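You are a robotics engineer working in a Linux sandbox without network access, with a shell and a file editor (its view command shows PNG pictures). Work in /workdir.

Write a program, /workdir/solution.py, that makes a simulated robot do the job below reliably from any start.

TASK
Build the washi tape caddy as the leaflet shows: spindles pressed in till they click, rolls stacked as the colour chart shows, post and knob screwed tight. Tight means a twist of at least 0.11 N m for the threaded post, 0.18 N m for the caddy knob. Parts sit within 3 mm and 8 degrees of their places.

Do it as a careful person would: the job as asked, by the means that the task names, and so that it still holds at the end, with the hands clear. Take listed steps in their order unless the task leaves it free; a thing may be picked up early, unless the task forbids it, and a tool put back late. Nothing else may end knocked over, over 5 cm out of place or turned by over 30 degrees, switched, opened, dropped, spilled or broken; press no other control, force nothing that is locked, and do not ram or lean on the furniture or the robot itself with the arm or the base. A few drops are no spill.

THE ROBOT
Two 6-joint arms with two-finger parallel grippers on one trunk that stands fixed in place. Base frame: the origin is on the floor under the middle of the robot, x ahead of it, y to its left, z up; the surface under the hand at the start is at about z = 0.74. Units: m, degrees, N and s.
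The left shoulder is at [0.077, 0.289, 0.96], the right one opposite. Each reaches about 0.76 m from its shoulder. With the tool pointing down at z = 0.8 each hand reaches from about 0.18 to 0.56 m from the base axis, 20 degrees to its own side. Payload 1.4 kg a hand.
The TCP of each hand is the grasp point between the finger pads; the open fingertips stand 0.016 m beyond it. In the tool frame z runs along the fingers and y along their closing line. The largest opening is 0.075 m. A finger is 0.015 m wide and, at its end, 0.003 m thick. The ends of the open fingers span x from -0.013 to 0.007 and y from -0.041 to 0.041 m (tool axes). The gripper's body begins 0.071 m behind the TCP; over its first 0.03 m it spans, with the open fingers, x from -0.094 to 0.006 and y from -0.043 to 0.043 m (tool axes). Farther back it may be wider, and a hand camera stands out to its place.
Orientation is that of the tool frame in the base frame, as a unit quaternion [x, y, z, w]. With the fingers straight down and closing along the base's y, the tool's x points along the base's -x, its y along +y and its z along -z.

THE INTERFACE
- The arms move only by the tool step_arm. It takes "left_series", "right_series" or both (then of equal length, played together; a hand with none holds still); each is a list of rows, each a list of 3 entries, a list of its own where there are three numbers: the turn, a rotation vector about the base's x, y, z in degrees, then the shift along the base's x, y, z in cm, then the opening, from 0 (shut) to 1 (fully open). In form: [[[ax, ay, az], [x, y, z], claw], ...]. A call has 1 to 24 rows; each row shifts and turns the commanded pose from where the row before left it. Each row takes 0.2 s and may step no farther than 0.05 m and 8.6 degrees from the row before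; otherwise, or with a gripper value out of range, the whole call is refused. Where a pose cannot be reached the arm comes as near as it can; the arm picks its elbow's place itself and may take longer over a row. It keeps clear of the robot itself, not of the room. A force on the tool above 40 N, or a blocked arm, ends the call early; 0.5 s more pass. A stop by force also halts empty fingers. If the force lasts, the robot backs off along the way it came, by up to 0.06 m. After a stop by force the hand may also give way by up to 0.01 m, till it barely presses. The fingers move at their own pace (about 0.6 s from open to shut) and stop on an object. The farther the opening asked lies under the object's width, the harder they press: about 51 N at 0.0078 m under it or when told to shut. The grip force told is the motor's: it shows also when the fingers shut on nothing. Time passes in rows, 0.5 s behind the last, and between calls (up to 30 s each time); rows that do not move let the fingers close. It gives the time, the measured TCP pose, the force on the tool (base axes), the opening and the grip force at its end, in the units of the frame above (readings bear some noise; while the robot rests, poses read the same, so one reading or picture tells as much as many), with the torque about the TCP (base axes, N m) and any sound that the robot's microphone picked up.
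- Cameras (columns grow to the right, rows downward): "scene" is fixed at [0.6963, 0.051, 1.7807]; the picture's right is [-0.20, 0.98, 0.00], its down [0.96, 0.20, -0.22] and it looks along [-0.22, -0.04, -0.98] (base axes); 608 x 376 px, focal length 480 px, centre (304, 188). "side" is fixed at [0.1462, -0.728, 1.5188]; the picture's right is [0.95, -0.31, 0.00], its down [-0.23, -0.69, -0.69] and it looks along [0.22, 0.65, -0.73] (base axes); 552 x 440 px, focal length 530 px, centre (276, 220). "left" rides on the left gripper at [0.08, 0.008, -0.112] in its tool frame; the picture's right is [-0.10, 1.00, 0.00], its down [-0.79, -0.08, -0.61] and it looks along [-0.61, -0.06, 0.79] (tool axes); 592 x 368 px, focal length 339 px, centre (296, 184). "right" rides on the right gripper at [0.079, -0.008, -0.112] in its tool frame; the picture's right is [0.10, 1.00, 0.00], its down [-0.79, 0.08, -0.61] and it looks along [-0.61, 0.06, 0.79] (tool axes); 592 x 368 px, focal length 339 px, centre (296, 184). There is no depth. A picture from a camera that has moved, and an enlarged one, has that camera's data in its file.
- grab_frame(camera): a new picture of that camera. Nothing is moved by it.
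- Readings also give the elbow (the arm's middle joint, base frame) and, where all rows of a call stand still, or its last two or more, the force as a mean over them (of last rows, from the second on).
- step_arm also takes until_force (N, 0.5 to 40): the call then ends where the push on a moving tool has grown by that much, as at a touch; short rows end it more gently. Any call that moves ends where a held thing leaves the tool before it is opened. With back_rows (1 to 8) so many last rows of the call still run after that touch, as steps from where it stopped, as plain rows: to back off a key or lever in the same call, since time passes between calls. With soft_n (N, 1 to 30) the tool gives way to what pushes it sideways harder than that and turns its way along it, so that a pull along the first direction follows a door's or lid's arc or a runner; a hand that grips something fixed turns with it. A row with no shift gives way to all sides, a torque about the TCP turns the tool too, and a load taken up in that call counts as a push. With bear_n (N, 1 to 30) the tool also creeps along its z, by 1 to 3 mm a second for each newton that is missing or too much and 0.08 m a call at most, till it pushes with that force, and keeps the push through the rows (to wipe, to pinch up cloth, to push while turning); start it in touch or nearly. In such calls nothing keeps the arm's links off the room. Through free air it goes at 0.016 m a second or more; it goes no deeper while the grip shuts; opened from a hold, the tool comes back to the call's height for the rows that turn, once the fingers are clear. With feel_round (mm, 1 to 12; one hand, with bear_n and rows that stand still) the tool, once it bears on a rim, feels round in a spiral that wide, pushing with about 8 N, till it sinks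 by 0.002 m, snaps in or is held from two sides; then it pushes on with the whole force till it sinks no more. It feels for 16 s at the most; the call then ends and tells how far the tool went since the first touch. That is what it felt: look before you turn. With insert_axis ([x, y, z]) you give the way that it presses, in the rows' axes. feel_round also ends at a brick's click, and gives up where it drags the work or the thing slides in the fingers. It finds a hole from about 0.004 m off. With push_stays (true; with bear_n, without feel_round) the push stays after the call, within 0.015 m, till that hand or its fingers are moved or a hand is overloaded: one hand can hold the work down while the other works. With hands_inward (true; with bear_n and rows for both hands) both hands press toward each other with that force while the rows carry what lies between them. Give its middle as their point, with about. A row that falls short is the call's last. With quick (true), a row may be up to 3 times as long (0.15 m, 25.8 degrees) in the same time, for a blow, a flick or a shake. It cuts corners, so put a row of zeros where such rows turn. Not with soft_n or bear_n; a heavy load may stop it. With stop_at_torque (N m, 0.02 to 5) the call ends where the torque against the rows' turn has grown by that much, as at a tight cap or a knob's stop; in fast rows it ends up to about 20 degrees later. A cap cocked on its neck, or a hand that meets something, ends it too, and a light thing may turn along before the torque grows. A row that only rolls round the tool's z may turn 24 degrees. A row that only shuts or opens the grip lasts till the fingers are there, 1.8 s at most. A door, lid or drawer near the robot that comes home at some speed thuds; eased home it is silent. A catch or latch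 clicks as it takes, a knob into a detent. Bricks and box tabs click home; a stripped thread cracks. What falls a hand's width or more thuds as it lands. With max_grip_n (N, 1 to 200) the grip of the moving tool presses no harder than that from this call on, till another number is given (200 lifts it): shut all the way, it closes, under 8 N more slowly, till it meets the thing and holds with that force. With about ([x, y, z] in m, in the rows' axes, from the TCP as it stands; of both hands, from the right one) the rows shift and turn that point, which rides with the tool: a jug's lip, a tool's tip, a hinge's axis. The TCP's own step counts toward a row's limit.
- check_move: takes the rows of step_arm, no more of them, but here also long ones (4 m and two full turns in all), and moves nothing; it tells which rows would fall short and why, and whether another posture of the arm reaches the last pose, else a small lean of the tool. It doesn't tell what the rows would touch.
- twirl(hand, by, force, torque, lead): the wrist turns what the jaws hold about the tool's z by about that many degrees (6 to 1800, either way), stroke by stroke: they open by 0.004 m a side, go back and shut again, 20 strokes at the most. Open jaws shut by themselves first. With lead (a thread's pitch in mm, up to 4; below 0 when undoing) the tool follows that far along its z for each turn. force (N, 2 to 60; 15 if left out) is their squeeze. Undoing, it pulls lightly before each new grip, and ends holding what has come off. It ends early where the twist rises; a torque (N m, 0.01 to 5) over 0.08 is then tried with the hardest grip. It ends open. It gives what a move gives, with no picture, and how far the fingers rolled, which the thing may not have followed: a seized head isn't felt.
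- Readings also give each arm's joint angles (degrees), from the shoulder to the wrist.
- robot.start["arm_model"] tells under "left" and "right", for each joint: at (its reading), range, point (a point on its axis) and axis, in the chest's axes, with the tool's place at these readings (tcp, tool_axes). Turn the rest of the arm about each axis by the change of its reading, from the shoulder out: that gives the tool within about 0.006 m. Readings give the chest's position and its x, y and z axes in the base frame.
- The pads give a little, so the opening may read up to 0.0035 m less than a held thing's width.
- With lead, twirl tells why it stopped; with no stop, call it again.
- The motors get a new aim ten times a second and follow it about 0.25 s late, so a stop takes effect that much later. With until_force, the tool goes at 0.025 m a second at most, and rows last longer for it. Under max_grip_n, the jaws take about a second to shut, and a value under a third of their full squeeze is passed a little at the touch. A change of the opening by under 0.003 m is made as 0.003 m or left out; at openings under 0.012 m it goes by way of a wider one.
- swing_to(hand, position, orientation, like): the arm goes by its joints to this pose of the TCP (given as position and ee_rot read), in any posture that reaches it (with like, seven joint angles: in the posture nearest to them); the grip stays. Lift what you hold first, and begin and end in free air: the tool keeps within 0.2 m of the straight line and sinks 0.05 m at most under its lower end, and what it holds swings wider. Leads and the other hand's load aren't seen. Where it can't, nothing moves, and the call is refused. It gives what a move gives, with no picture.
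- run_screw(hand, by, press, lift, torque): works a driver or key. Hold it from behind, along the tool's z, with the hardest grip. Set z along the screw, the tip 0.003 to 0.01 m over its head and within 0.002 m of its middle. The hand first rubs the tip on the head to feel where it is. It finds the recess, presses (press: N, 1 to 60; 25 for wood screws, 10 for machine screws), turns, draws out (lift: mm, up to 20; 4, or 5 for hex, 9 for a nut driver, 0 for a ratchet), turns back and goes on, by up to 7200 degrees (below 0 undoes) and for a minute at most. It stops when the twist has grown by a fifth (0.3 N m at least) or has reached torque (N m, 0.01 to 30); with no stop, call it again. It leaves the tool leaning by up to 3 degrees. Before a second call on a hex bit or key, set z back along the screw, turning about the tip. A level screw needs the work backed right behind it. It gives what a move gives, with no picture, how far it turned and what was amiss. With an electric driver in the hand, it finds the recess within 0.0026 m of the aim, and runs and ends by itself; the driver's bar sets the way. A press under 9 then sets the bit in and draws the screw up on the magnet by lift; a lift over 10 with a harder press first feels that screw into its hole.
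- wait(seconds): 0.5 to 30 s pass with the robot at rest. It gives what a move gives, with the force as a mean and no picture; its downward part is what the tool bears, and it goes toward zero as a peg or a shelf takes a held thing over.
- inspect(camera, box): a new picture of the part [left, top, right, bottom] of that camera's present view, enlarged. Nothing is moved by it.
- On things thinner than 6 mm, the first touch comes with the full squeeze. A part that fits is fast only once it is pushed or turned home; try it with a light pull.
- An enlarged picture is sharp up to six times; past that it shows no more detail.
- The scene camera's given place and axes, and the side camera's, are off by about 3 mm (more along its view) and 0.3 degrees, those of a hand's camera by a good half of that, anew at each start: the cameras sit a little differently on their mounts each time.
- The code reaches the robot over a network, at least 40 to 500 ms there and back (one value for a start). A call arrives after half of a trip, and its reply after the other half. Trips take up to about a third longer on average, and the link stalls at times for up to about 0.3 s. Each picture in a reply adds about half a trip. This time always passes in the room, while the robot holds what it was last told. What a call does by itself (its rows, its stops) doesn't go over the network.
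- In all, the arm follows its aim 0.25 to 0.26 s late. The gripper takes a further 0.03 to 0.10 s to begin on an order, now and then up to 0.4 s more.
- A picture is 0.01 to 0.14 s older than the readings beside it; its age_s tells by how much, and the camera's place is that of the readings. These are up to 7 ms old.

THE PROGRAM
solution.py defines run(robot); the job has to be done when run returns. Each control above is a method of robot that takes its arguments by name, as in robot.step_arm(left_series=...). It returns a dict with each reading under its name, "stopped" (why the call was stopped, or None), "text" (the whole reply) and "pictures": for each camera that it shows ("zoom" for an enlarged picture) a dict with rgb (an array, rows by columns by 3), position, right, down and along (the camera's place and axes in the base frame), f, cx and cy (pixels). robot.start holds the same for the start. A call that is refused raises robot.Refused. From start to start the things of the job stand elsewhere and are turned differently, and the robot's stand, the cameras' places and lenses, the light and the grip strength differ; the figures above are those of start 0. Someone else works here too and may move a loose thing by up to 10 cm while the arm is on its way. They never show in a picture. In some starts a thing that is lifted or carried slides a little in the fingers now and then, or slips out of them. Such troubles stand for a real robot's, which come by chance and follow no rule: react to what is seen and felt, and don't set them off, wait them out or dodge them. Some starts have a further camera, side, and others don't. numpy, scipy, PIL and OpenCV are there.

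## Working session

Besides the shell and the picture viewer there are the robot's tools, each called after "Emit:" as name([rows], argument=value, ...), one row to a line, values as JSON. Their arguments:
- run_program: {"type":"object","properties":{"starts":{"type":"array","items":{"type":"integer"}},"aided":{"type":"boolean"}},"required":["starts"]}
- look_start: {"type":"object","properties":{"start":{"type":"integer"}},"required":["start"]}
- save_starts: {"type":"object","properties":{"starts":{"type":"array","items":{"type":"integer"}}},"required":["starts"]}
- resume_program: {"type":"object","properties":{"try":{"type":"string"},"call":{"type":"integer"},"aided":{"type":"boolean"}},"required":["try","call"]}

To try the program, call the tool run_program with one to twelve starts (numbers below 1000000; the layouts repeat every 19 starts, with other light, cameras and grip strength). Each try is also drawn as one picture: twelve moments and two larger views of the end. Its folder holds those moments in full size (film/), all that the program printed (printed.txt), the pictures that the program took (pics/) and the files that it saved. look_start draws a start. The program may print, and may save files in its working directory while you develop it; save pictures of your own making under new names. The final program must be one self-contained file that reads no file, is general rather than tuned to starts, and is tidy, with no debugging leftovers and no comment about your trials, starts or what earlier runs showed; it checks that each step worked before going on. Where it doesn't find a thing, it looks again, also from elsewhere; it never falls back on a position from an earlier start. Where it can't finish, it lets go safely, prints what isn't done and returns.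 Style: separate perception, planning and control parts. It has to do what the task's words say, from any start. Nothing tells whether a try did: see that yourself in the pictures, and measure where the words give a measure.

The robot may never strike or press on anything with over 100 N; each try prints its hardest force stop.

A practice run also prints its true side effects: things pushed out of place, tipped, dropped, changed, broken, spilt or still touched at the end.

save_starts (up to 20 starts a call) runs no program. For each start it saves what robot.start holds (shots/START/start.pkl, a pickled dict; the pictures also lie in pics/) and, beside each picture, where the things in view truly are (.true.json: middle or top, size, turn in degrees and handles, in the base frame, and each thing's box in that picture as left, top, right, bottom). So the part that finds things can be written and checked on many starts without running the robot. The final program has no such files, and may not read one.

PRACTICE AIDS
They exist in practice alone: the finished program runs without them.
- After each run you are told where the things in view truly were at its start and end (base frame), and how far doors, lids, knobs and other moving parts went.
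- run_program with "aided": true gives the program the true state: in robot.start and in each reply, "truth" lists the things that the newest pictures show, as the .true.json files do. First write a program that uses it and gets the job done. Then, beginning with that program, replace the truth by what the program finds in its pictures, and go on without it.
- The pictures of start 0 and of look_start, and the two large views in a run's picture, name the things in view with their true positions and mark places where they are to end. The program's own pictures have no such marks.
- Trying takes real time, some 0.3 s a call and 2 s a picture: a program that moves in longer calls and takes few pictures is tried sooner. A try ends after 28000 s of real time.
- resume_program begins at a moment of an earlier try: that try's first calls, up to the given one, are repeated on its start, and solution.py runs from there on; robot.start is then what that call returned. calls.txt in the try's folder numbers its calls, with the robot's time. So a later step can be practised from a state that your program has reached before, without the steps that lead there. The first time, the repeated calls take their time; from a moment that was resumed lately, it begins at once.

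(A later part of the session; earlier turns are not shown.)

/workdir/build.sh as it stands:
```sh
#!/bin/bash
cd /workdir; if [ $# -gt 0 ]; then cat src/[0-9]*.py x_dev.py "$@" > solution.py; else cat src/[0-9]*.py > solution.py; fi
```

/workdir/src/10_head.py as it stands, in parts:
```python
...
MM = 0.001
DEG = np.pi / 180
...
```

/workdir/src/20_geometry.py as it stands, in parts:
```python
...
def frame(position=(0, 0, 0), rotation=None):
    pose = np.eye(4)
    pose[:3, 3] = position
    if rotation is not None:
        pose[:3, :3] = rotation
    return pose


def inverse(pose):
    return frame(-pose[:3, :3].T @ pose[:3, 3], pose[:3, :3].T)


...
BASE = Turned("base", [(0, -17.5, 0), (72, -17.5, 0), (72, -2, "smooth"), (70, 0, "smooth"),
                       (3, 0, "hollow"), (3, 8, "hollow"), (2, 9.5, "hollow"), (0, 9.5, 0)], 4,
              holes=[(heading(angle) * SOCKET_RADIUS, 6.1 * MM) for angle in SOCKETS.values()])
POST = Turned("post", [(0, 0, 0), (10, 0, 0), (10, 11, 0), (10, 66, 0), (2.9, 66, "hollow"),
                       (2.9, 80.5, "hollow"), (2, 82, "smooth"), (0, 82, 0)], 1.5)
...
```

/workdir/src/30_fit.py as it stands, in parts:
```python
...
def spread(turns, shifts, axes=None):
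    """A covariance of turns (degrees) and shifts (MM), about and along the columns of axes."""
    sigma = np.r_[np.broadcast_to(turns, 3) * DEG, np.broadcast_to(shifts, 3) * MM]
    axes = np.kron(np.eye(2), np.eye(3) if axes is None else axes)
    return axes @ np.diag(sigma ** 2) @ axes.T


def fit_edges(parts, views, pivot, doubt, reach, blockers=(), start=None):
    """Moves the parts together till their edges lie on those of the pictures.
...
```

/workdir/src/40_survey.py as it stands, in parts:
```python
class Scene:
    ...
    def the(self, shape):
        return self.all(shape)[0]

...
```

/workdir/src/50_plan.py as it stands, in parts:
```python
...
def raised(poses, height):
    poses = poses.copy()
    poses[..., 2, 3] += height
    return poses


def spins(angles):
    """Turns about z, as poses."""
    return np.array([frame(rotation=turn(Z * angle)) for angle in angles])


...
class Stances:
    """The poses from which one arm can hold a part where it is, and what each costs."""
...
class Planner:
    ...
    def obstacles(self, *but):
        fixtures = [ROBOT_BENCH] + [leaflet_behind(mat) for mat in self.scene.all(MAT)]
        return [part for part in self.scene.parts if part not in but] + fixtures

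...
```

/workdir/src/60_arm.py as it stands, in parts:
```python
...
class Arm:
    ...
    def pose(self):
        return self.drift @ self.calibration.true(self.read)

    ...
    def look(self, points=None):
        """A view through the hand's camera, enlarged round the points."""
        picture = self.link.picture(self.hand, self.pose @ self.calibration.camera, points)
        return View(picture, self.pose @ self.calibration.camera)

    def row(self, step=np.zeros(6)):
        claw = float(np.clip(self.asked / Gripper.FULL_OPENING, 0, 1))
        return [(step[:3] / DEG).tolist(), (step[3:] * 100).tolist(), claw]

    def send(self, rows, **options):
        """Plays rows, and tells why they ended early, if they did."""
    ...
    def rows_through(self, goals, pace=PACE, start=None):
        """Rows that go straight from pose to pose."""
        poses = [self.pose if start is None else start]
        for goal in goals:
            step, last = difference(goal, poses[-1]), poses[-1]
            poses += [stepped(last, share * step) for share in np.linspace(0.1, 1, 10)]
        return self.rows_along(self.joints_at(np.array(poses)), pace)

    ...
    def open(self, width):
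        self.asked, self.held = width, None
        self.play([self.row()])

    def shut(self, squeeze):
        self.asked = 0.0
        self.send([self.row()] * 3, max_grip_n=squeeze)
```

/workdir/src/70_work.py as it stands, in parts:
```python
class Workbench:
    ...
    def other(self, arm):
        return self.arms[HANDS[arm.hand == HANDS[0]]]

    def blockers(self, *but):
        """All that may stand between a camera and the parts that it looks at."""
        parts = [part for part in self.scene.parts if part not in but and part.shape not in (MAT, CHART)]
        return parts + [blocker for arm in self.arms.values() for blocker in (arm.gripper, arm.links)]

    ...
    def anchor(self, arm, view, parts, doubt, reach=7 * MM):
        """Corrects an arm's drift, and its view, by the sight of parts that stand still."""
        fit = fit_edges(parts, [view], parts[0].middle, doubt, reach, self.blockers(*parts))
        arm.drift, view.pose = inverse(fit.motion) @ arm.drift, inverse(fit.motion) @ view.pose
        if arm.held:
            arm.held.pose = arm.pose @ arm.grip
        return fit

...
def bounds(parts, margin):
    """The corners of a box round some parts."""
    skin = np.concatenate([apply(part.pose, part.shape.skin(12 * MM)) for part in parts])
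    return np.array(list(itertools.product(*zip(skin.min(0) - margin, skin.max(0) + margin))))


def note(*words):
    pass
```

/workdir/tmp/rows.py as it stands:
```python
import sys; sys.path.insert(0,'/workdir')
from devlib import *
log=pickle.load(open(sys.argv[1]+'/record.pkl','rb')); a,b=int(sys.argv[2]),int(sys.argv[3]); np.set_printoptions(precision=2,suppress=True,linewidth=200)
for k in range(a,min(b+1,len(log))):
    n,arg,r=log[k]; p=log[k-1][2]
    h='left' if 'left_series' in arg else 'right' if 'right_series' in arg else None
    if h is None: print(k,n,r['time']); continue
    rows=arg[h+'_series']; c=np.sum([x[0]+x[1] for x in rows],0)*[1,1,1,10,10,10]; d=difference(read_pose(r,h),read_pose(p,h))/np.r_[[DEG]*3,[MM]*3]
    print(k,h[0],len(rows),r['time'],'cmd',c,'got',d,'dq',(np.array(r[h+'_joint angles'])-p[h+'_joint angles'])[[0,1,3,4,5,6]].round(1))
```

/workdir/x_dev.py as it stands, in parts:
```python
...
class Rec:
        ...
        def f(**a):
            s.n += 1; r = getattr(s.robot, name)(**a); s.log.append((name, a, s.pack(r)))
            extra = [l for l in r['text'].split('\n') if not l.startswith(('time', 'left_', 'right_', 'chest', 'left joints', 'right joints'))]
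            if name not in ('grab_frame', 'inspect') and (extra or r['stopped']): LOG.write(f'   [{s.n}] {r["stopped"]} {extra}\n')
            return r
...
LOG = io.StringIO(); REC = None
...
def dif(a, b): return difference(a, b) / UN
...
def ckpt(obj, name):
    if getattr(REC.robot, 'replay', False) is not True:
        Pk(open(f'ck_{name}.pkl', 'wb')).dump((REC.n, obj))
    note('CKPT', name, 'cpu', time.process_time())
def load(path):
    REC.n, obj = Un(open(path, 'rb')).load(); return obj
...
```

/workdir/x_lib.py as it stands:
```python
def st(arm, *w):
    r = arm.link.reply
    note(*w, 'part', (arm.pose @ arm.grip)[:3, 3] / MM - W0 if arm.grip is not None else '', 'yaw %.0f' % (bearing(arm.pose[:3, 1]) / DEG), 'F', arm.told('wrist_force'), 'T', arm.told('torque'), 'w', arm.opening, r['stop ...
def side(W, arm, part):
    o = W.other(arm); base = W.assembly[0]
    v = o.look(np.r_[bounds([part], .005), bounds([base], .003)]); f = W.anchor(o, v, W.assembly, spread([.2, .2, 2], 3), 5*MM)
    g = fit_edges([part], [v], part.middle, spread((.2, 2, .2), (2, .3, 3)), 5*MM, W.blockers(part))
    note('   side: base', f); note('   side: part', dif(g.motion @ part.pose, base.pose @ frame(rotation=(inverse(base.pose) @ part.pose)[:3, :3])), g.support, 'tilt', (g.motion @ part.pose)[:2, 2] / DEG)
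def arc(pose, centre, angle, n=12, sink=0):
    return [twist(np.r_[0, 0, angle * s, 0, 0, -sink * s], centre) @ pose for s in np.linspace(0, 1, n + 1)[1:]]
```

```bash
cd /workdir && sed -i "s/    n,arg,r=log\[k\]; p=log\[k-1\]\[2\]/    n,arg,r=log[k]; p=[x[2] for x in log[:k] if 'time' in x[2]][-1]/; s/print(k,n,r\['time'\])/print(k,n)/" tmp/rows.py; python3 tmp/rows.py runs/010_start0 52 98 | grep -v inspect;  python3 tmp/rows.py runs/010_start2 60 92 | grep -v inspect
```

```text
53 r 4 140.2 cmd [  0.23   0.51   0.06   5.53  -0.92 -42.56] got [ -0.14   0.49  -0.17   6.4   -1.6  -40.7 ] dq [-0.2  5.1  0.1 -4.8  0.  -0.1]
54 r 2 141.2 cmd [ 0.37  0.02  0.23 -0.88  0.69 -3.87] got [ 0.34  0.28  0.35 -1.8   1.   -4.3 ] dq [ 0.   0.2  0.7 -0.7 -0.6 -0.1]
55 r 2 142.1 cmd [ 0.03 -0.25 -0.12  0.92 -0.31  0.43] got [ 0.02 -0.36  0.12  1.2   1.   -1.2 ] dq [ 0.   0.2  0.  -0.5  0.   0. ]
56 r 2 143.1 cmd [ 0.02  0.11 -0.24 -0.28 -1.31  1.63] got [ 0.03  0.   -0.11 -0.2  -1.1   0.6 ] dq [-0.1 -0.2  0.2  0.   0.   0. ]
57 r 2 144.1 cmd [-0.02  0.11 -0.13 -0.08 -0.21  1.03] got [ 0.2   0.05 -0.31 -0.1  -0.1   2.2 ] dq [ 0.  -0.2 -0.1  0.3  0.   0.3]
58 r 3 145.6 cmd [0. 0. 0. 0. 0. 0.] got [-0.08 -0.01 -0.14  0.2  -0.5  -0.1 ] dq [-0.1  0.  -0.1  0.   0.   0. ]
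59 r 4 147.0 cmd [-0.14  0.07  0.32 -0.1  -0.03 44.05] got [-0.1   0.58  0.46 -2.6  -1.4  42.4 ] dq [-0.1 -3.6 -3.6  7.9 -0.2 -0.5]
60 r 8 149.2 cmd [  0.08  -1.09  19.44 -68.26 135.15  -5.59] got [  0.9   -0.95  19.38 -67.2  133.1   -6.5 ] dq [15.  -6.2 13.1 -7.9 -2.8 -3.3]
63 r 2 150.6 cmd [ 0.07 -0.26  0.14  1.19  4.36 -5.19] got [-0.06 -0.05  0.24  1.3   4.4  -4.5 ] dq [ 0.4  1.1 -0.9 -0.3  0.2  0.1]
64 r 2 151.5 cmd [ 0.13 -0.21 -0.1  -0.11 -0.04 -0.69] got [ 0.2  -0.17 -0.09  0.8   0.9  -0.5 ] dq [ 0.   0.   0.2 -0.5 -0.3  0.1]
65 r 2 152.5 cmd [-0.08 -0.04 -0.01 -0.91 -0.94 -0.19] got [-0.07 -0.14 -0.04 -1.   -0.6  -0.8 ] dq [ 0.  -0.1  0.5 -0.3  0.1 -0.1]
66 r 2 153.5 cmd [-0.01  0.09  0.03  0.09 -0.34  0.61] got [0. 0. 0. 0. 0. 0.] dq [ 0.  -0.1  0.   0.   0.   0. ]
69 r 2 154.9 cmd [-0.2  -0.   -0.16  0.04 -0.35  1.22] got [ 0.07  0.02 -0.21  0.5   0.7   3.1 ] dq [ 0.1 -0.1 -0.4  0.5  0.3  0.4]
70 r 2 155.8 cmd [-0.26 -0.02  0.05 -0.46 -1.05 -1.88] got [-0.48 -0.04 -0.02 -1.4  -1.4  -1.9 ] dq [ 0.1 -0.2  0.7 -0.4  0.3 -0.2]
71 r 2 156.8 cmd [0.22 0.02 0.07 0.94 0.35 0.02] got [ 0.   -0.11  0.1  -0.1   1.   -0.3 ] dq [ 0.1  0.1  0.  -0.1  0.1  0. ]
72 r 2 157.8 cmd [ 0.22  0.13 -0.03  1.04 -0.65  0.32] got [ 0.48  0.15 -0.08  2.5  -0.7   1.9 ] dq [-0.4  0.2 -0.9  0.6 -0.5  0. ]
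75 r 2 159.2 cmd [-0.17  0.14 -0.15 -0.72 -1.72 -2.17] got [-0.15  0.22 -0.15 -1.2  -2.4  -2.9 ] dq [-0.1  0.   0.7 -0.4 -0.1  0. ]
76 r 2 160.1 cmd [-0.03 -0.08  0.    0.48  0.68  0.73] got [ 0.03 -0.1  -0.01  0.7   0.6   0.5 ] dq [ 0.   0.  -0.2  0.   0.   0. ]
77 r 2 161.1 cmd [-0.06  0.03  0.01 -0.22  0.08  0.23] got [-0.03  0.1   0.01 -0.7   0.   -0.1 ] dq [0.  0.  0.1 0.  0.  0. ]
78 r 2 162.1 cmd [-0.03 -0.08  0.    0.48  0.08  0.33] got [ 0.04 -0.25  0.12  1.    0.4   1.3 ] dq [ 0.   0.  -0.3  0.1  0.1 -0.1]
81 r 2 163.4 cmd [-0.22  0.03 -0.04 -0.86  0.62 -0.42] got [-0.42  0.13 -0.01 -0.9   0.9  -0.2 ] dq [ 0.3  0.1 -0.2  0.4  0.4  0.1]
82 r 2 164.4 cmd [ 0.2  -0.1  -0.02  0.04 -0.28 -0.22] got [ 0.03 -0.1  -0.01 -0.2  -0.1  -1.3 ] dq [ 0.  -0.1  0.5 -0.6  0.   0. ]
83 r 2 165.4 cmd [ 0.16  0.   -0.02  0.24 -0.18  1.08] got [ 0.28 -0.06 -0.01 -0.2  -0.3   1.5 ] dq [-0.1 -0.3  0.2 -0.1 -0.3  0. ]
84 r 2 166.3 cmd [-0.12  0.06 -0.    0.44  0.12 -0.42] got [-0.01  0.03 -0.03  1.4   0.    0.6 ] dq [-0.1  0.3 -0.8  0.6  0.   0. ]
87 r 2 167.7 cmd [-0.33  0.07  0.   -0.98  0.34 -1.48] got [-0.41  0.1   0.02 -0.6   0.   -0.6 ] dq [ 0.1  0.1  0.1  0.1  0.4 -0.1]
88 r 2 168.7 cmd [ 0.08 -0.03 -0.02 -0.38  0.34 -0.88] got [ 0.   0.   0.  -0.2  1.  -0.9] dq [ 0.2  0.2 -0.2  0.   0.   0.1]
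89 r 2 169.6 cmd [ 0.08 -0.03 -0.02 -0.18 -0.66  0.02] got [ 0.   0.   0.   0.6 -0.9  0. ] dq [-0.1  0.   0.   0.   0.  -0.1]
90 r 2 170.6 cmd [ 0.08 -0.03 -0.02 -0.78  0.24  0.02] got [ 0.21  0.07  0.06 -2.3  -0.8  -2.  ] dq [-0.1 -0.3  1.1 -0.8 -0.3  0.1]
91 r 3 171.8 cmd [ 0.  0.  0.  0.  0. -2.] got [ 0.11 -0.23 -0.09  0.7   0.8  -0.9 ] dq [ 0.   0.   0.1 -0.4  0.   0. ]
92 r 3 172.9 cmd [ 0.  0.  0.  0.  0. -2.] got [ 0.07  0.03  0.14 -0.4   0.2  -0.8 ] dq [ 0.1  0.1  0.2 -0.2  0.   0. ]
93 r 3 174.1 cmd [ 0.  0.  0.  0.  0. -2.] got [ 0.03 -0.1  -0.01  0.1   0.   -2.2 ] dq [ 0.   0.1  0.3 -0.5  0.   0. ]
94 r 3 175.2 cmd [ 0.  0.  0.  0.  0. -2.] got [ 0.03  0.01 -0.1   0.2  -0.7  -1.1 ] dq [-0.1  0.1  0.1 -0.3  0.   0. ]
95 r 3 176.4 cmd [ 0.  0.  0.  0.  0. -2.] got [ 0.   0.   0.   1.2 -0.2 -1.6] dq [-0.1  0.4 -0.2 -0.2  0.   0. ]
96 r 3 177.6 cmd [ 0.  0.  0.  0.  0. -2.] got [ 0.   0.   0.  -0.4  0.7 -0.4] dq [ 0.1  0.1 -0.1  0.1  0.   0. ]
97 r 3 178.7 cmd [ 0.  0.  0.  0.  0. -2.] got [ 0.   0.   0.   0.   0.  -0.4] dq [ 0.  -0.1  0.2 -0.3  0.1  0. ]
98 r 3 179.9 cmd [ 0.  0.  0.  0.  0. -2.] got [ 0.   0.   0.   0.   0.2 -0.5] dq [ 0.   0.1  0.1 -0.1  0.   0. ]
60 r 2 172.0 cmd [-0.02  0.04  0.07  2.32  2.5  -6.32] got [-0.11  0.04 -0.06  1.6   2.1  -7.4 ] dq [ 0.1  1.3 -0.9 -0.4  0.1  0.2]
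61 r 2 173.3 cmd [0.09 0.   0.14 0.72 0.4  1.08] got [ 0.13 -0.14  0.06  2.    0.9   1.7 ] dq [ 0.   0.2 -0.5  0.2  0.   0. ]
62 r 2 174.6 cmd [-0.04  0.14  0.08 -1.28 -0.5  -0.62] got [-0.13  0.14 -0.06 -1.9  -0.4  -1.9 ] dq [ 0.1 -0.1  0.5 -0.1  0.   0. ]
63 r 2 175.9 cmd [ 0.09  0.    0.14  0.62 -0.1   1.28] got [ 0.02  0.21  0.42  0.3  -0.1   0.3 ] dq [-0.1  0.  -0.2  0.1 -0.3 -0.3]
64 grab_frame
66 r 2 178.5 cmd [-0.23 -0.29 -0.19  0.41  0.12  1.58] got [-0.32 -0.31 -0.05  0.4   0.2   2.2 ] dq [ 0.1 -0.1 -0.2  0.2  0.3 -0.2]
67 r 2 179.8 cmd [ 0.08  0.02 -0.14  0.01 -0.08 -0.62] got [ 0.01 -0.1  -0.26  0.5  -0.2   0.9 ] dq [ 0.  -0.1  0.   0.1  0.2  0.2]
68 r 2 181.0 cmd [ 0.07  0.12  0.13 -0.49  0.12 -1.52] got [ 0.   0.   0.  -0.6  0.1 -1.1] dq [ 0.   0.   0.2 -0.1  0.   0. ]
69 r 2 182.3 cmd [ 0.07  0.12  0.13  0.11  0.02 -0.42] got [-0.02  0.1   0.01 -0.9  -0.3  -0.9 ] dq [ 0.   0.   0.2 -0.2  0.   0. ]
70 grab_frame
72 r 2 184.9 cmd [-0.05 -0.16  0.29  0.34  1.4   0.37] got [ 0.08 -0.15  0.41  1.6   1.    1.4 ] dq [ 0.   0.2 -0.4  0.  -0.3 -0.2]
73 r 2 186.2 cmd [-0.13 -0.01 -0.12 -1.26  0.4  -1.03] got [-0.02  0.15 -0.01 -1.5   0.4  -1.7 ] dq [ 0.1 -0.1  0.4 -0.1  0.   0. ]
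74 r 2 187.5 cmd [-0.1  -0.16 -0.11  0.24 -0.    0.67] got [ 0.   0.   0.   0.5 -0.1  0.3] dq [ 0.   0.  -0.1  0.   0.   0. ]
75 r 2 188.8 cmd [-0.1  -0.16 -0.11 -0.26  0.1   0.37] got [-0.04 -0.1  -0.41 -0.5  -0.1  -0.4 ] dq [ 0.   0.   0.2 -0.1  0.3  0.2]
76 grab_frame
78 r 2 191.4 cmd [-0.14 -0.15  0.15  0.49  0.29  1.02] got [-0.33 -0.21  0.21  0.1   0.5   0.8 ] dq [ 0.1  0.  -0.2  0.   0.3 -0.2]
79 r 2 192.7 cmd [ 0.18  0.06 -0.06  0.39 -0.21  0.22] got [ 0.05  0.01 -0.1   0.5   0.    0.5 ] dq [ 0.   0.  -0.1  0.  -0.1  0. ]
80 r 2 193.9 cmd [ 0.13  0.05  0.04 -0.11 -0.21 -0.28] got [0.  0.  0.  0.2 0.  0.3] dq [0. 0. 0. 0. 0. 0.]
81 r 2 195.2 cmd [ 0.13  0.05  0.04 -0.31 -0.21 -0.58] got [ 0.35  0.05  0.05 -0.4  -0.5  -0.9 ] dq [-0.1 -0.1  0.3 -0.1 -0.2  0.2]
82 grab_frame
84 r 2 197.8 cmd [-0.23 -0.02 -0.16  0.57 -0.89  0.3 ] got [-0.05 -0.01 -0.15  0.9  -0.5   0.4 ] dq [-0.1  0.1 -0.2  0.   0.  -0.1]
85 r 2 199.1 cmd [-0.17 -0.01 -0.   -0.33 -0.39 -0.1 ] got [-0.29 -0.15  0.09 -0.8   0.3  -0.4 ] dq [ 0.2 -0.1  0.2 -0.2  0.3 -0.2]
86 r 2 200.4 cmd [ 0.11  0.14 -0.1   0.47 -0.69  0.3 ] got [ 0.07 -0.09 -0.11  0.8  -0.8   0.9 ] dq [-0.2  0.   0.   0.  -0.1  0. ]
87 r 2 201.6 cmd [ 0.05  0.23  0.01 -0.33  0.11 -0.6 ] got [-0.16  0.34 -0.04 -0.4  -0.1  -0.4 ] dq [ 0.1  0.1 -0.4  0.7  0.1  0. ]
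88 r 3 203.1 cmd [ 0.  0.  0.  0.  0. -2.] got [-0.02  0.1   0.01 -0.3  -0.2  -0.3 ] dq [0. 0. 0. 0. 0. 0.]
89 r 3 204.6 cmd [ 0.  0.  0.  0.  0. -2.] got [-0.07  0.14  0.1   0.2  -0.2  -3.1 ] dq [ 0.   0.4 -0.1 -0.1  0.   0. ]
90 r 3 206.0 cmd [ 0.  0.  0.  0.  0. -2.] got [ 0.   0.   0.  -0.1  0.4 -2.4] dq [ 0.   0.2  0.3 -0.5  0.   0. ]
91 r 3 207.5 cmd [ 0.  0.  0.  0.  0. -2.] got [-0.1  -0.02 -0.05  0.2  -0.3  -2.  ] dq [ 0.   0.3 -0.1 -0.3  0.   0. ]
92 r 3 209.0 cmd [ 0.  0.  0.  0.  0. -2.] got [ 0.34 -0.21 -0.11 -0.3   0.9  -1.1 ] dq [ 0.   0.   0.3 -0.4  0.   0.2]
```

```bash
cd /workdir && grep -h -A0 "held\|align" runs/010_start0/notes.txt | cut -c1-75 | head -26; echo; grep -h "held\|align" runs/010_start2/notes.txt | cut -c1-75 | head -26
```

```text
[62]   held sup=0.66/149 d=[-0.5   0.59 -0.01 -0.01 -0.44  0.71] sd=[0.17 0
[62]   held sup=0.92/131 d=[-0.03 -0.31  0.09  1.44  1.12  0.83] sd=[0.1  0
[62]   held sup=0.84/230 d=[-0.03  0.06 -0.16 -1.1  -4.    1.82] sd=[0.06 0
[62]   held sup=0.76/105 d=[ 0.33 -0.56 -0.   -1.08 -0.62  0.66] sd=[0.21 0
[62] align [ 0.07 -0.26  0.14  1.41  4.39 -5.16]
[68]   held sup=0.65/149 d=[-0.09  0.44  0.    0.93  0.48 -0.55] sd=[0.19 0
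[68]   held sup=0.92/128 d=[-0.   -0.16 -0.19  0.16 -0.1   0.64] sd=[0.1  0
[68]   held sup=0.88/222 d=[-0.02  0.   -0.04  0.05  0.09  0.09] sd=[0.06 0
[68]   held sup=0.70/104 d=[ 0.27 -0.51 -0.   -0.87 -0.51  0.59] sd=[0.21 0
[68] align [-0.19 -0.   -0.16  0.07 -0.53  1.19]
[74]   held sup=0.63/149 d=[-0.25  0.31  0.    0.77  0.52 -0.5 ] sd=[0.18 0
[74]   held sup=0.94/130 d=[ 0.06  0.06 -0.2   0.58 -1.7  -0.7 ] sd=[0.1  0
[74]   held sup=0.86/226 d=[ 0.01  0.01 -0.05  0.06  0.02  0.01] sd=[0.06 0
[74]   held sup=0.74/103 d=[ 0.22 -0.4  -0.   -0.81 -0.48  0.38] sd=[0.21 0
[74] align [-0.17  0.14 -0.15 -0.85 -1.92 -2.18]
[80]   held sup=0.63/149 d=[-0.32  0.77  0.    1.26  0.69 -0.62] sd=[0.18 0
[80]   held sup=0.93/129 d=[-0.06 -0.1   0.08 -0.24  0.81  0.53] sd=[0.1  0
[80]   held sup=0.87/225 d=[-0.   -0.01  0.05  0.06 -0.01 -0.11] sd=[0.06 0
[80]   held sup=0.74/103 d=[ 0.41 -0.73 -0.   -1.2  -0.69  0.6 ] sd=[0.21 0
[80] align [-0.22  0.03 -0.04 -0.89  0.41 -0.45]
[86]   held sup=0.65/148 d=[-0.14  0.63  0.    1.04  0.5  -0.46] sd=[0.19 0
[86]   held sup=0.92/132 d=[-0.03  0.03 -0.03  0.01  0.09 -0.5 ] sd=[0.1  0
[86]   held sup=0.87/226 d=[-0.   -0.01  0.    0.06  0.06  0.03] sd=[0.06 0
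[86]   held sup=0.74/103 d=[ 0.34 -0.64 -0.   -0.9  -0.52  0.45] sd=[0.21 0
[86] align [-0.33  0.07 -0.   -1.06  0.01 -1.53]
[90] CKPT aligned cpu 37.73

[59]   held sup=0.67/141 d=[-0.74  1.26  0.   -0.91 -0.75  0.47] sd=[0.25 0
[59]   held sup=0.80/101 d=[ 0.03 -0.31  0.21  1.12  0.97  2.5 ] sd=[0.09 0
[59]   held sup=0.92/233 d=[ 0.13 -0.04  0.06  1.48  0.08  1.32] sd=[0.06 0
[59]   held sup=0.81/104 d=[ 0.6  -1.68 -0.   -0.99 -0.37 -0.24] sd=[0.19 0
[59] align [-0.02  0.04  0.07  2.31  2.42 -6.36]
[65]   held sup=0.68/141 d=[-0.02  1.26 -0.    1.3   0.42  0.13] sd=[0.22 0
[65]   held sup=0.79/125 d=[-0.01  0.25  0.08  0.56  0.32  0.83] sd=[0.09 0
[65]   held sup=0.90/231 d=[ 0.02 -0.02 -0.04 -0.11  0.03  0.04] sd=[0.06 0
[65]   held sup=0.79/110 d=[ 0.31 -0.93 -0.   -0.45 -0.18  0.07] sd=[0.19 0
[65] align [-0.22 -0.28 -0.2   0.66 -0.09  1.61]
[71]   held sup=0.64/141 d=[-0.36  1.11 -0.01  0.59  0.16 -0.07] sd=[0.24 0
[71]   held sup=0.83/117 d=[-0.12 -0.1   0.17 -0.31  0.99 -0.19] sd=[0.09 0
[71]   held sup=0.90/233 d=[-0.01  0.02  0.03 -0.02 -0.06 -0.09] sd=[0.06 0
[71]   held sup=0.82/111 d=[ 0.37 -1.04  0.   -0.23 -0.09 -0.06] sd=[0.18 0
[71] align [-0.06 -0.16  0.29  0.48  1.37  0.41]
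[77]   held sup=0.67/141 d=[-0.24  0.9  -0.01  0.5   0.22 -0.05] sd=[0.22 0
[77]   held sup=0.81/120 d=[-0.02 -0.04 -0.16  0.35  0.1   0.19] sd=[0.08 0
[77]   held sup=0.92/231 d=[ 0.02 -0.   -0.02 -0.07  0.11  0.11] sd=[0.06 0
[77]   held sup=0.81/112 d=[ 0.3  -0.85  0.   -0.36 -0.14 -0.03] sd=[0.19 0
[77] align [-0.15 -0.15  0.14  0.63  0.17  1.05]
[83]   held sup=0.68/141 d=[-0.28  0.91 -0.    0.2   0.06  0.13] sd=[0.23 0
[83]   held sup=0.78/126 d=[ 0.04 -0.05 -0.14  0.67 -1.15 -0.16] sd=[0.08 0
[83]   held sup=0.91/231 d=[ 0.    0.01 -0.02  0.12 -0.09 -0.12] sd=[0.06 0
[83]   held sup=0.80/113 d=[ 0.33 -0.94  0.    0.05  0.01 -0.3 ] sd=[0.18 0
[83] align [-0.22 -0.01 -0.17  0.6  -1.11  0.28]
[87] CKPT aligned cpu 36.79
```

```bash
cd /workdir && cat >> x_lib.py <<'EOF'
def height(W, arm, part):
    o = W.other(arm); base = W.assembly[0]
    v = o.look(np.r_[bounds([part], .005), bounds([base], .008)]); f = W.anchor(o, v, [base], spread([.1, .1, 6], [4, 4, .3]), 7*MM)
    part.pose = frame(np.r_[base.pose[:2, 3], part.pose[2, 3]])
    g = fit_edges([part], [v], part.middle, spread((.2, .2, .2), (.3, .1, 3)), 4*MM, W.blockers(part)); part.pose = g.motion @ part.pose
    note('   height %.2f sup %.2f' % ((part.pose[2, 3] - base.pose[2, 3]) / MM, g.support), 'base %.2f' % f.support, dif(f.motion @ base.pose, base.pose)[2:5])
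def sweep(W, arm, part, hold):
    A = np.arange(-130, 131, 5) * DEG
    S = Stances(arm.calibration, part, W.planner.obstacles(part, *W.assembly), .012, 4*MM, hold[None], spins(A)); ok = S.costs[0] < 2.5; k = len(A) // 2
    lo = hi = k
    while lo > 0 and ok[lo - 1]: lo -= 1
    while hi < len(A) - 1 and ok[hi + 1]: hi += 1
    return S.poses[0, lo:hi + 1], k - lo
EOF
cat > x_2.py <<'EOF'
def experiment(robot):
    global W0
    W = load('/workdir/runs/010_start0/ck_touch.pkl'); W.link.reply = robot.start
    base, post = W.scene.the(BASE), W.scene.the(POST); W0 = base.pose[:3, 3] / MM
    arm = W.arms['right']; hold = inverse(arm.grip); post.pose = raised(W.target, 4.5*MM)
    poses, k = sweep(W, arm, post, hold); note('range', len(poses) * 5, k)
    arm.held = None
    arm.send([arm.row(np.r_[0, 0, 0, 0, 0, 4*MM])])
    arm.send(arm.rows_through(poses[k::-1][1:], start=poses[k]) + [arm.row()]); st(arm, 'first')
    for n in range(16):
        arm.send([arm.row(np.r_[0, 0, 0, 0, 0, 3*MM])])
        arm.open(.030)
        arm.send(arm.rows_through(poses[1:]) + [arm.row()]); st(arm, 'back')
        arm.shut(20); st(arm, 'shut')
        rows = [arm.row(np.r_[0, 0, 0, 0, 0, -3*MM])] + arm.rows_through(poses[::-1][1:], start=poses[-1])
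        s = arm.send(rows, stop_at_torque=.15); st(arm, 'turn', n)
        if n % 2 or s: height(W, arm, post)
        if n == 7: ckpt(W, 'mid')
    ckpt(W, 'end')
    print(LOG.getvalue()[-7500:])
EOF
./build.sh x_lib.py x_2.py
```

```text
(no output)
```

Emit:
resume_program(try="010_start0", call=99)

```text
start 0: the program ran to its end; ended at 466 s after 119 calls; force stops 0; side effects: caddy post is still touched; picture: runs/011_start0/film.png
truly, at the start (base frame, m): black washi roll middle [0.438, 0.281, 0.756], turned 133.0 degrees; brown washi roll middle [0.303, -0.131, 0.747], turned -73.0 degrees; grey washi roll middle [0.496, -0.311, 0.756], turned -29.0 degrees; white washi roll middle [0.477, -0.446, 0.752], turned 140.0 degrees; red washi roll middle [0.293, 0.229, 0.747], turned -82.0 degrees; orange washi roll middle [0.419, 0.069, 0.756], turned -58.0 degrees; yellow washi roll middle [0.564, 0.243, 0.756], turned -114.0 degrees; pink washi roll middle [0.549, -0.189, 0.756], turned 125.0 degrees; purple washi roll middle [0.395, -0.348, 0.756], turned -98.0 degrees; blue washi roll middle [0.391, -0.416, 0.756], turned 116.0 degrees; teal washi roll middle [0.304, -0.038, 0.747], turned -8.0 degrees; green washi roll middle [0.295, 0.15, 0.747], turned 109.0 degrees; three-armed plate middle [0.589, -0.32, 0.761], turned -90.0 degrees; threaded post middle [0.61, -0.205, 0.79], turned 90.0 degrees; spindle middle [0.506, 0.318, 0.751], turned 95.0 degrees; spindle middle [0.492, 0.038, 0.761], turned -104.0 degrees
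truly, at the end (base frame, m): black washi roll middle [0.438, 0.281, 0.756], turned 133.0 degrees; brown washi roll middle [0.303, -0.131, 0.747], turned -73.0 degrees; grey washi roll middle [0.496, -0.311, 0.756], turned -29.0 degrees; white washi roll middle [0.477, -0.446, 0.752], turned 140.0 degrees; red washi roll middle [0.293, 0.229, 0.747], turned -82.0 degrees; orange washi roll middle [0.419, 0.069, 0.756], turned -58.0 degrees; yellow washi roll middle [0.564, 0.243, 0.756], turned -114.0 degrees; pink washi roll middle [0.549, -0.189, 0.756], turned 125.0 degrees; purple washi roll middle [0.395, -0.348, 0.756], turned -98.0 degrees; blue washi roll middle [0.391, -0.416, 0.756], turned 116.0 degrees; teal washi roll middle [0.304, -0.038, 0.747], turned -8.0 degrees; green washi roll middle [0.295, 0.15, 0.747], turned 109.0 degrees; three-armed plate middle [0.59, -0.32, 0.761], turned -90.0 degrees; threaded post middle [0.539, -0.063, 0.808], turned 106.0 degrees; spindle middle [0.506, 0.318, 0.751], turned 95.0 degrees; spindle middle [0.493, 0.038, 0.761], turned -104.0 degrees
right hand): the torque grew by the amount asked; the commanded pose is now the measured one']
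[196] turn 12 part [-3.54  1.91  5.88] yaw 171 F [-7.0, -1.7, 0.1] T [0.01, -0.03, -0.03] w 0.0191 stopped in row 6 (right hand): the torque grew by the amount asked; the commanded pose is now the measured one
[197]    height 0.26 sup 0.67 base 0.86 [ 0.03 -0.12 -0.95]
[201] back part [ 1.13 -0.42  7.24] yaw -176 F [8.3, 2.3, 0.2] T [-0.01, 0.08, 0.02] w 0.0301 
[202] shut part [-1.74 -1.18  5.53] yaw -175 F [-4.3, -0.8, -0.1] T [0.08, -0.01, -0.01] w 0.0191 
   [203] stopped in row 8 (right hand): the torque grew by the amount asked; the commanded pose is now the measured one ['stopped in row 8 (right hand): the torque grew by the amount asked; the commanded pose is now the measured one']
[203] turn 13 part [-3.08  3.81  4.58] yaw 166 F [-6.6, -1.9, -0.2] T [0.05, -0.03, -0.08] w 0.0191 stopped in row 8 (right hand): the torque grew by the amount asked; the commanded pose is now the measured one
[204]    height 0.28 sup 0.72 base 0.84 [-1.81 -0.23  3.27]
[208] back part [0.86 0.05 4.57] yaw -176 F [-5.7, -0.7, 0.3] T [-0.05, -0.04, 0.02] w 0.0301 
[209] shut part [-3.19 -0.03  3.88] yaw -176 F [4.7, 0.8, 0.6] T [-0.06, -0.01, -0.02] w 0.0191 
   [210] stopped in row 7 (right hand): the torque grew by the amount asked; the commanded pose is now the measured one ['stopped in row 7 (right hand): the torque grew by the amount asked; the commanded pose is now the measured one']
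[210] turn 14 part [-4.93  2.32  2.92] yaw 167 F [-5.7, -0.3, 1.3] T [0.09, -0.07, 0.01] w 0.0191 stopped in row 7 (right hand): the torque grew by the amount asked; the commanded pose is now the measured one
[211]    height 0.24 sup 0.77 base 0.84 [-0.06 -1.38 -1.5 ]
[215] back part [-0.11 -1.41  4.78] yaw -176 F [0.6, 0.7, -0.4] T [-0.01, 0.04, -0.03] w 0.0301 
[216] shut part [-2.41 -1.55  2.88] yaw -176 F [-3.6, -1.7, 0.1] T [0.06, 0.0, 0.03] w 0.0191 
   [217] stopped in row 7 (right hand): the torque grew by the amount asked; the commanded pose is now the measured one ['stopped in row 7 (right hand): the torque grew by the amount asked; the commanded pose is now the measured one']
[217] turn 15 part [-4.2   1.72  1.73] yaw 164 F [-7.2, -2.0, 0.5] T [0.05, -0.09, -0.09] w 0.0191 stopped in row 7 (right hand): the torque grew by the amount asked; the commanded pose is now the measured one
[218]    height 0.28 sup 0.75 base 0.87 [-1.14  0.66  0.73]
[218] CKPT end cpu 4.151

calls 218 cpu 4
```

```bash
cd /workdir; grep -v "^   \[" runs/011_start0/notes.txt | sed 's/(right hand): the torque.*//' | grep -v " back \| shut " | cut -c1-150; grep "^   \[" runs/011_start0/notes.txt | grep -v "torque grew"
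```

```text
[99] range 140 14
[101] first part [-0.13 -1.74  3.44] yaw 50 F [-4.7, -3.9, 2.6] T [-0.02, 0.04, 0.09] w 0.0186 
[108] turn 0 part [-1.21 -0.48  1.14] yaw 49 F [-7.6, -7.2, 0.3] T [0.04, 0.09, 0.09] w 0.0191 
[115] turn 1 part [-0.48 -1.49  4.53] yaw 50 F [0.9, 0.4, 0.6] T [-0.01, 0.05, 0.03] w 0.0191 
[116]    height 3.20 sup 0.71 base 0.88 [-0.36 -0.38  0.23]
[123] turn 2 part [-1.97  0.56  2.96] yaw 50 F [-9.8, -6.7, 1.6] T [0.0, 0.14, 0.11] w 0.0191 
[130] turn 3 part [-2.85  3.28  3.23] yaw 50 F [-10.3, -5.9, 3.7] T [0.17, -0.08, 0.08] w 0.0191 
[131]    height 2.39 sup 0.76 base 0.86 [-1.94  0.28  4.34]
[138] turn 4 part [-2.56  2.23  1.86] yaw 50 F [-10.4, -5.4, 2.9] T [0.02, -0.04, 0.08] w 0.0191 
[145] turn 5 part [-0.75  1.72  4.76] yaw 50 F [2.9, 3.9, 1.3] T [-0.08, 0.22, 0.02] w 0.0191 
[146]    height 1.74 sup 0.74 base 0.85 [-1.01  3.23 -1.89]
[153] turn 6 part [ 1.97 -2.11  3.46] yaw 49 F [8.6, 6.8, 1.8] T [0.0, 0.24, 0.07] w 0.0191 
[160] turn 7 part [ 0.38 -2.26  3.04] yaw 50 F [-10.1, -8.5, 0.3] T [0.02, 0.02, 0.11] w 0.0191 
[161]    height 1.12 sup 0.72 base 0.85 [-0.01 -1.34 -3.82]
[161] CKPT mid cpu 2.378
[168] turn 8 part [-1.84 -0.47  2.95] yaw 50 F [3.6, 2.2, 1.3] T [0.0, 0.09, 0.05] w 0.0191 
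[175] turn 9 part [-2.21  0.32  2.5 ] yaw 50 F [-8.0, -4.4, 2.1] T [-0.03, -0.06, 0.06] w 0.0191 
[176]    height 0.30 sup 0.77 base 0.86 [-1.   -2.24  3.71]
[182] turn 10 part [-1.86  4.15  5.44] yaw 134 F [-5.6, -1.7, 0.1] T [0.05, -0.08, 0.02] w 0.0193 stopped in row 13 
[183]    height 0.18 sup 0.69 base 0.85 [-3.01  0.74  3.14]
[189] turn 11 part [-2.56  1.8   3.6 ] yaw 170 F [-5.3, -1.3, -0.3] T [0.01, -0.07, -0.04] w 0.0191 stopped in row 6 
[190]    height 0.27 sup 0.70 base 0.87 [-0.87 -0.58 -0.09]
[196] turn 12 part [-3.54  1.91  5.88] yaw 171 F [-7.0, -1.7, 0.1] T [0.01, -0.03, -0.03] w 0.0191 stopped in row 6 
[197]    height 0.26 sup 0.67 base 0.86 [ 0.03 -0.12 -0.95]
[203] turn 13 part [-3.08  3.81  4.58] yaw 166 F [-6.6, -1.9, -0.2] T [0.05, -0.03, -0.08] w 0.0191 stopped in row 8 
[204]    height 0.28 sup 0.72 base 0.84 [-1.81 -0.23  3.27]
[210] turn 14 part [-4.93  2.32  2.92] yaw 167 F [-5.7, -0.3, 1.3] T [0.09, -0.07, 0.01] w 0.0191 stopped in row 7 
[211]    height 0.24 sup 0.77 base 0.84 [-0.06 -1.38 -1.5 ]
[217] turn 15 part [-4.2   1.72  1.73] yaw 164 F [-7.2, -2.0, 0.5] T [0.05, -0.09, -0.09] w 0.0191 stopped in row 7 
[218]    height 0.28 sup 0.75 base 0.87 [-1.14  0.66  0.73]
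[218] CKPT end cpu 4.151
```

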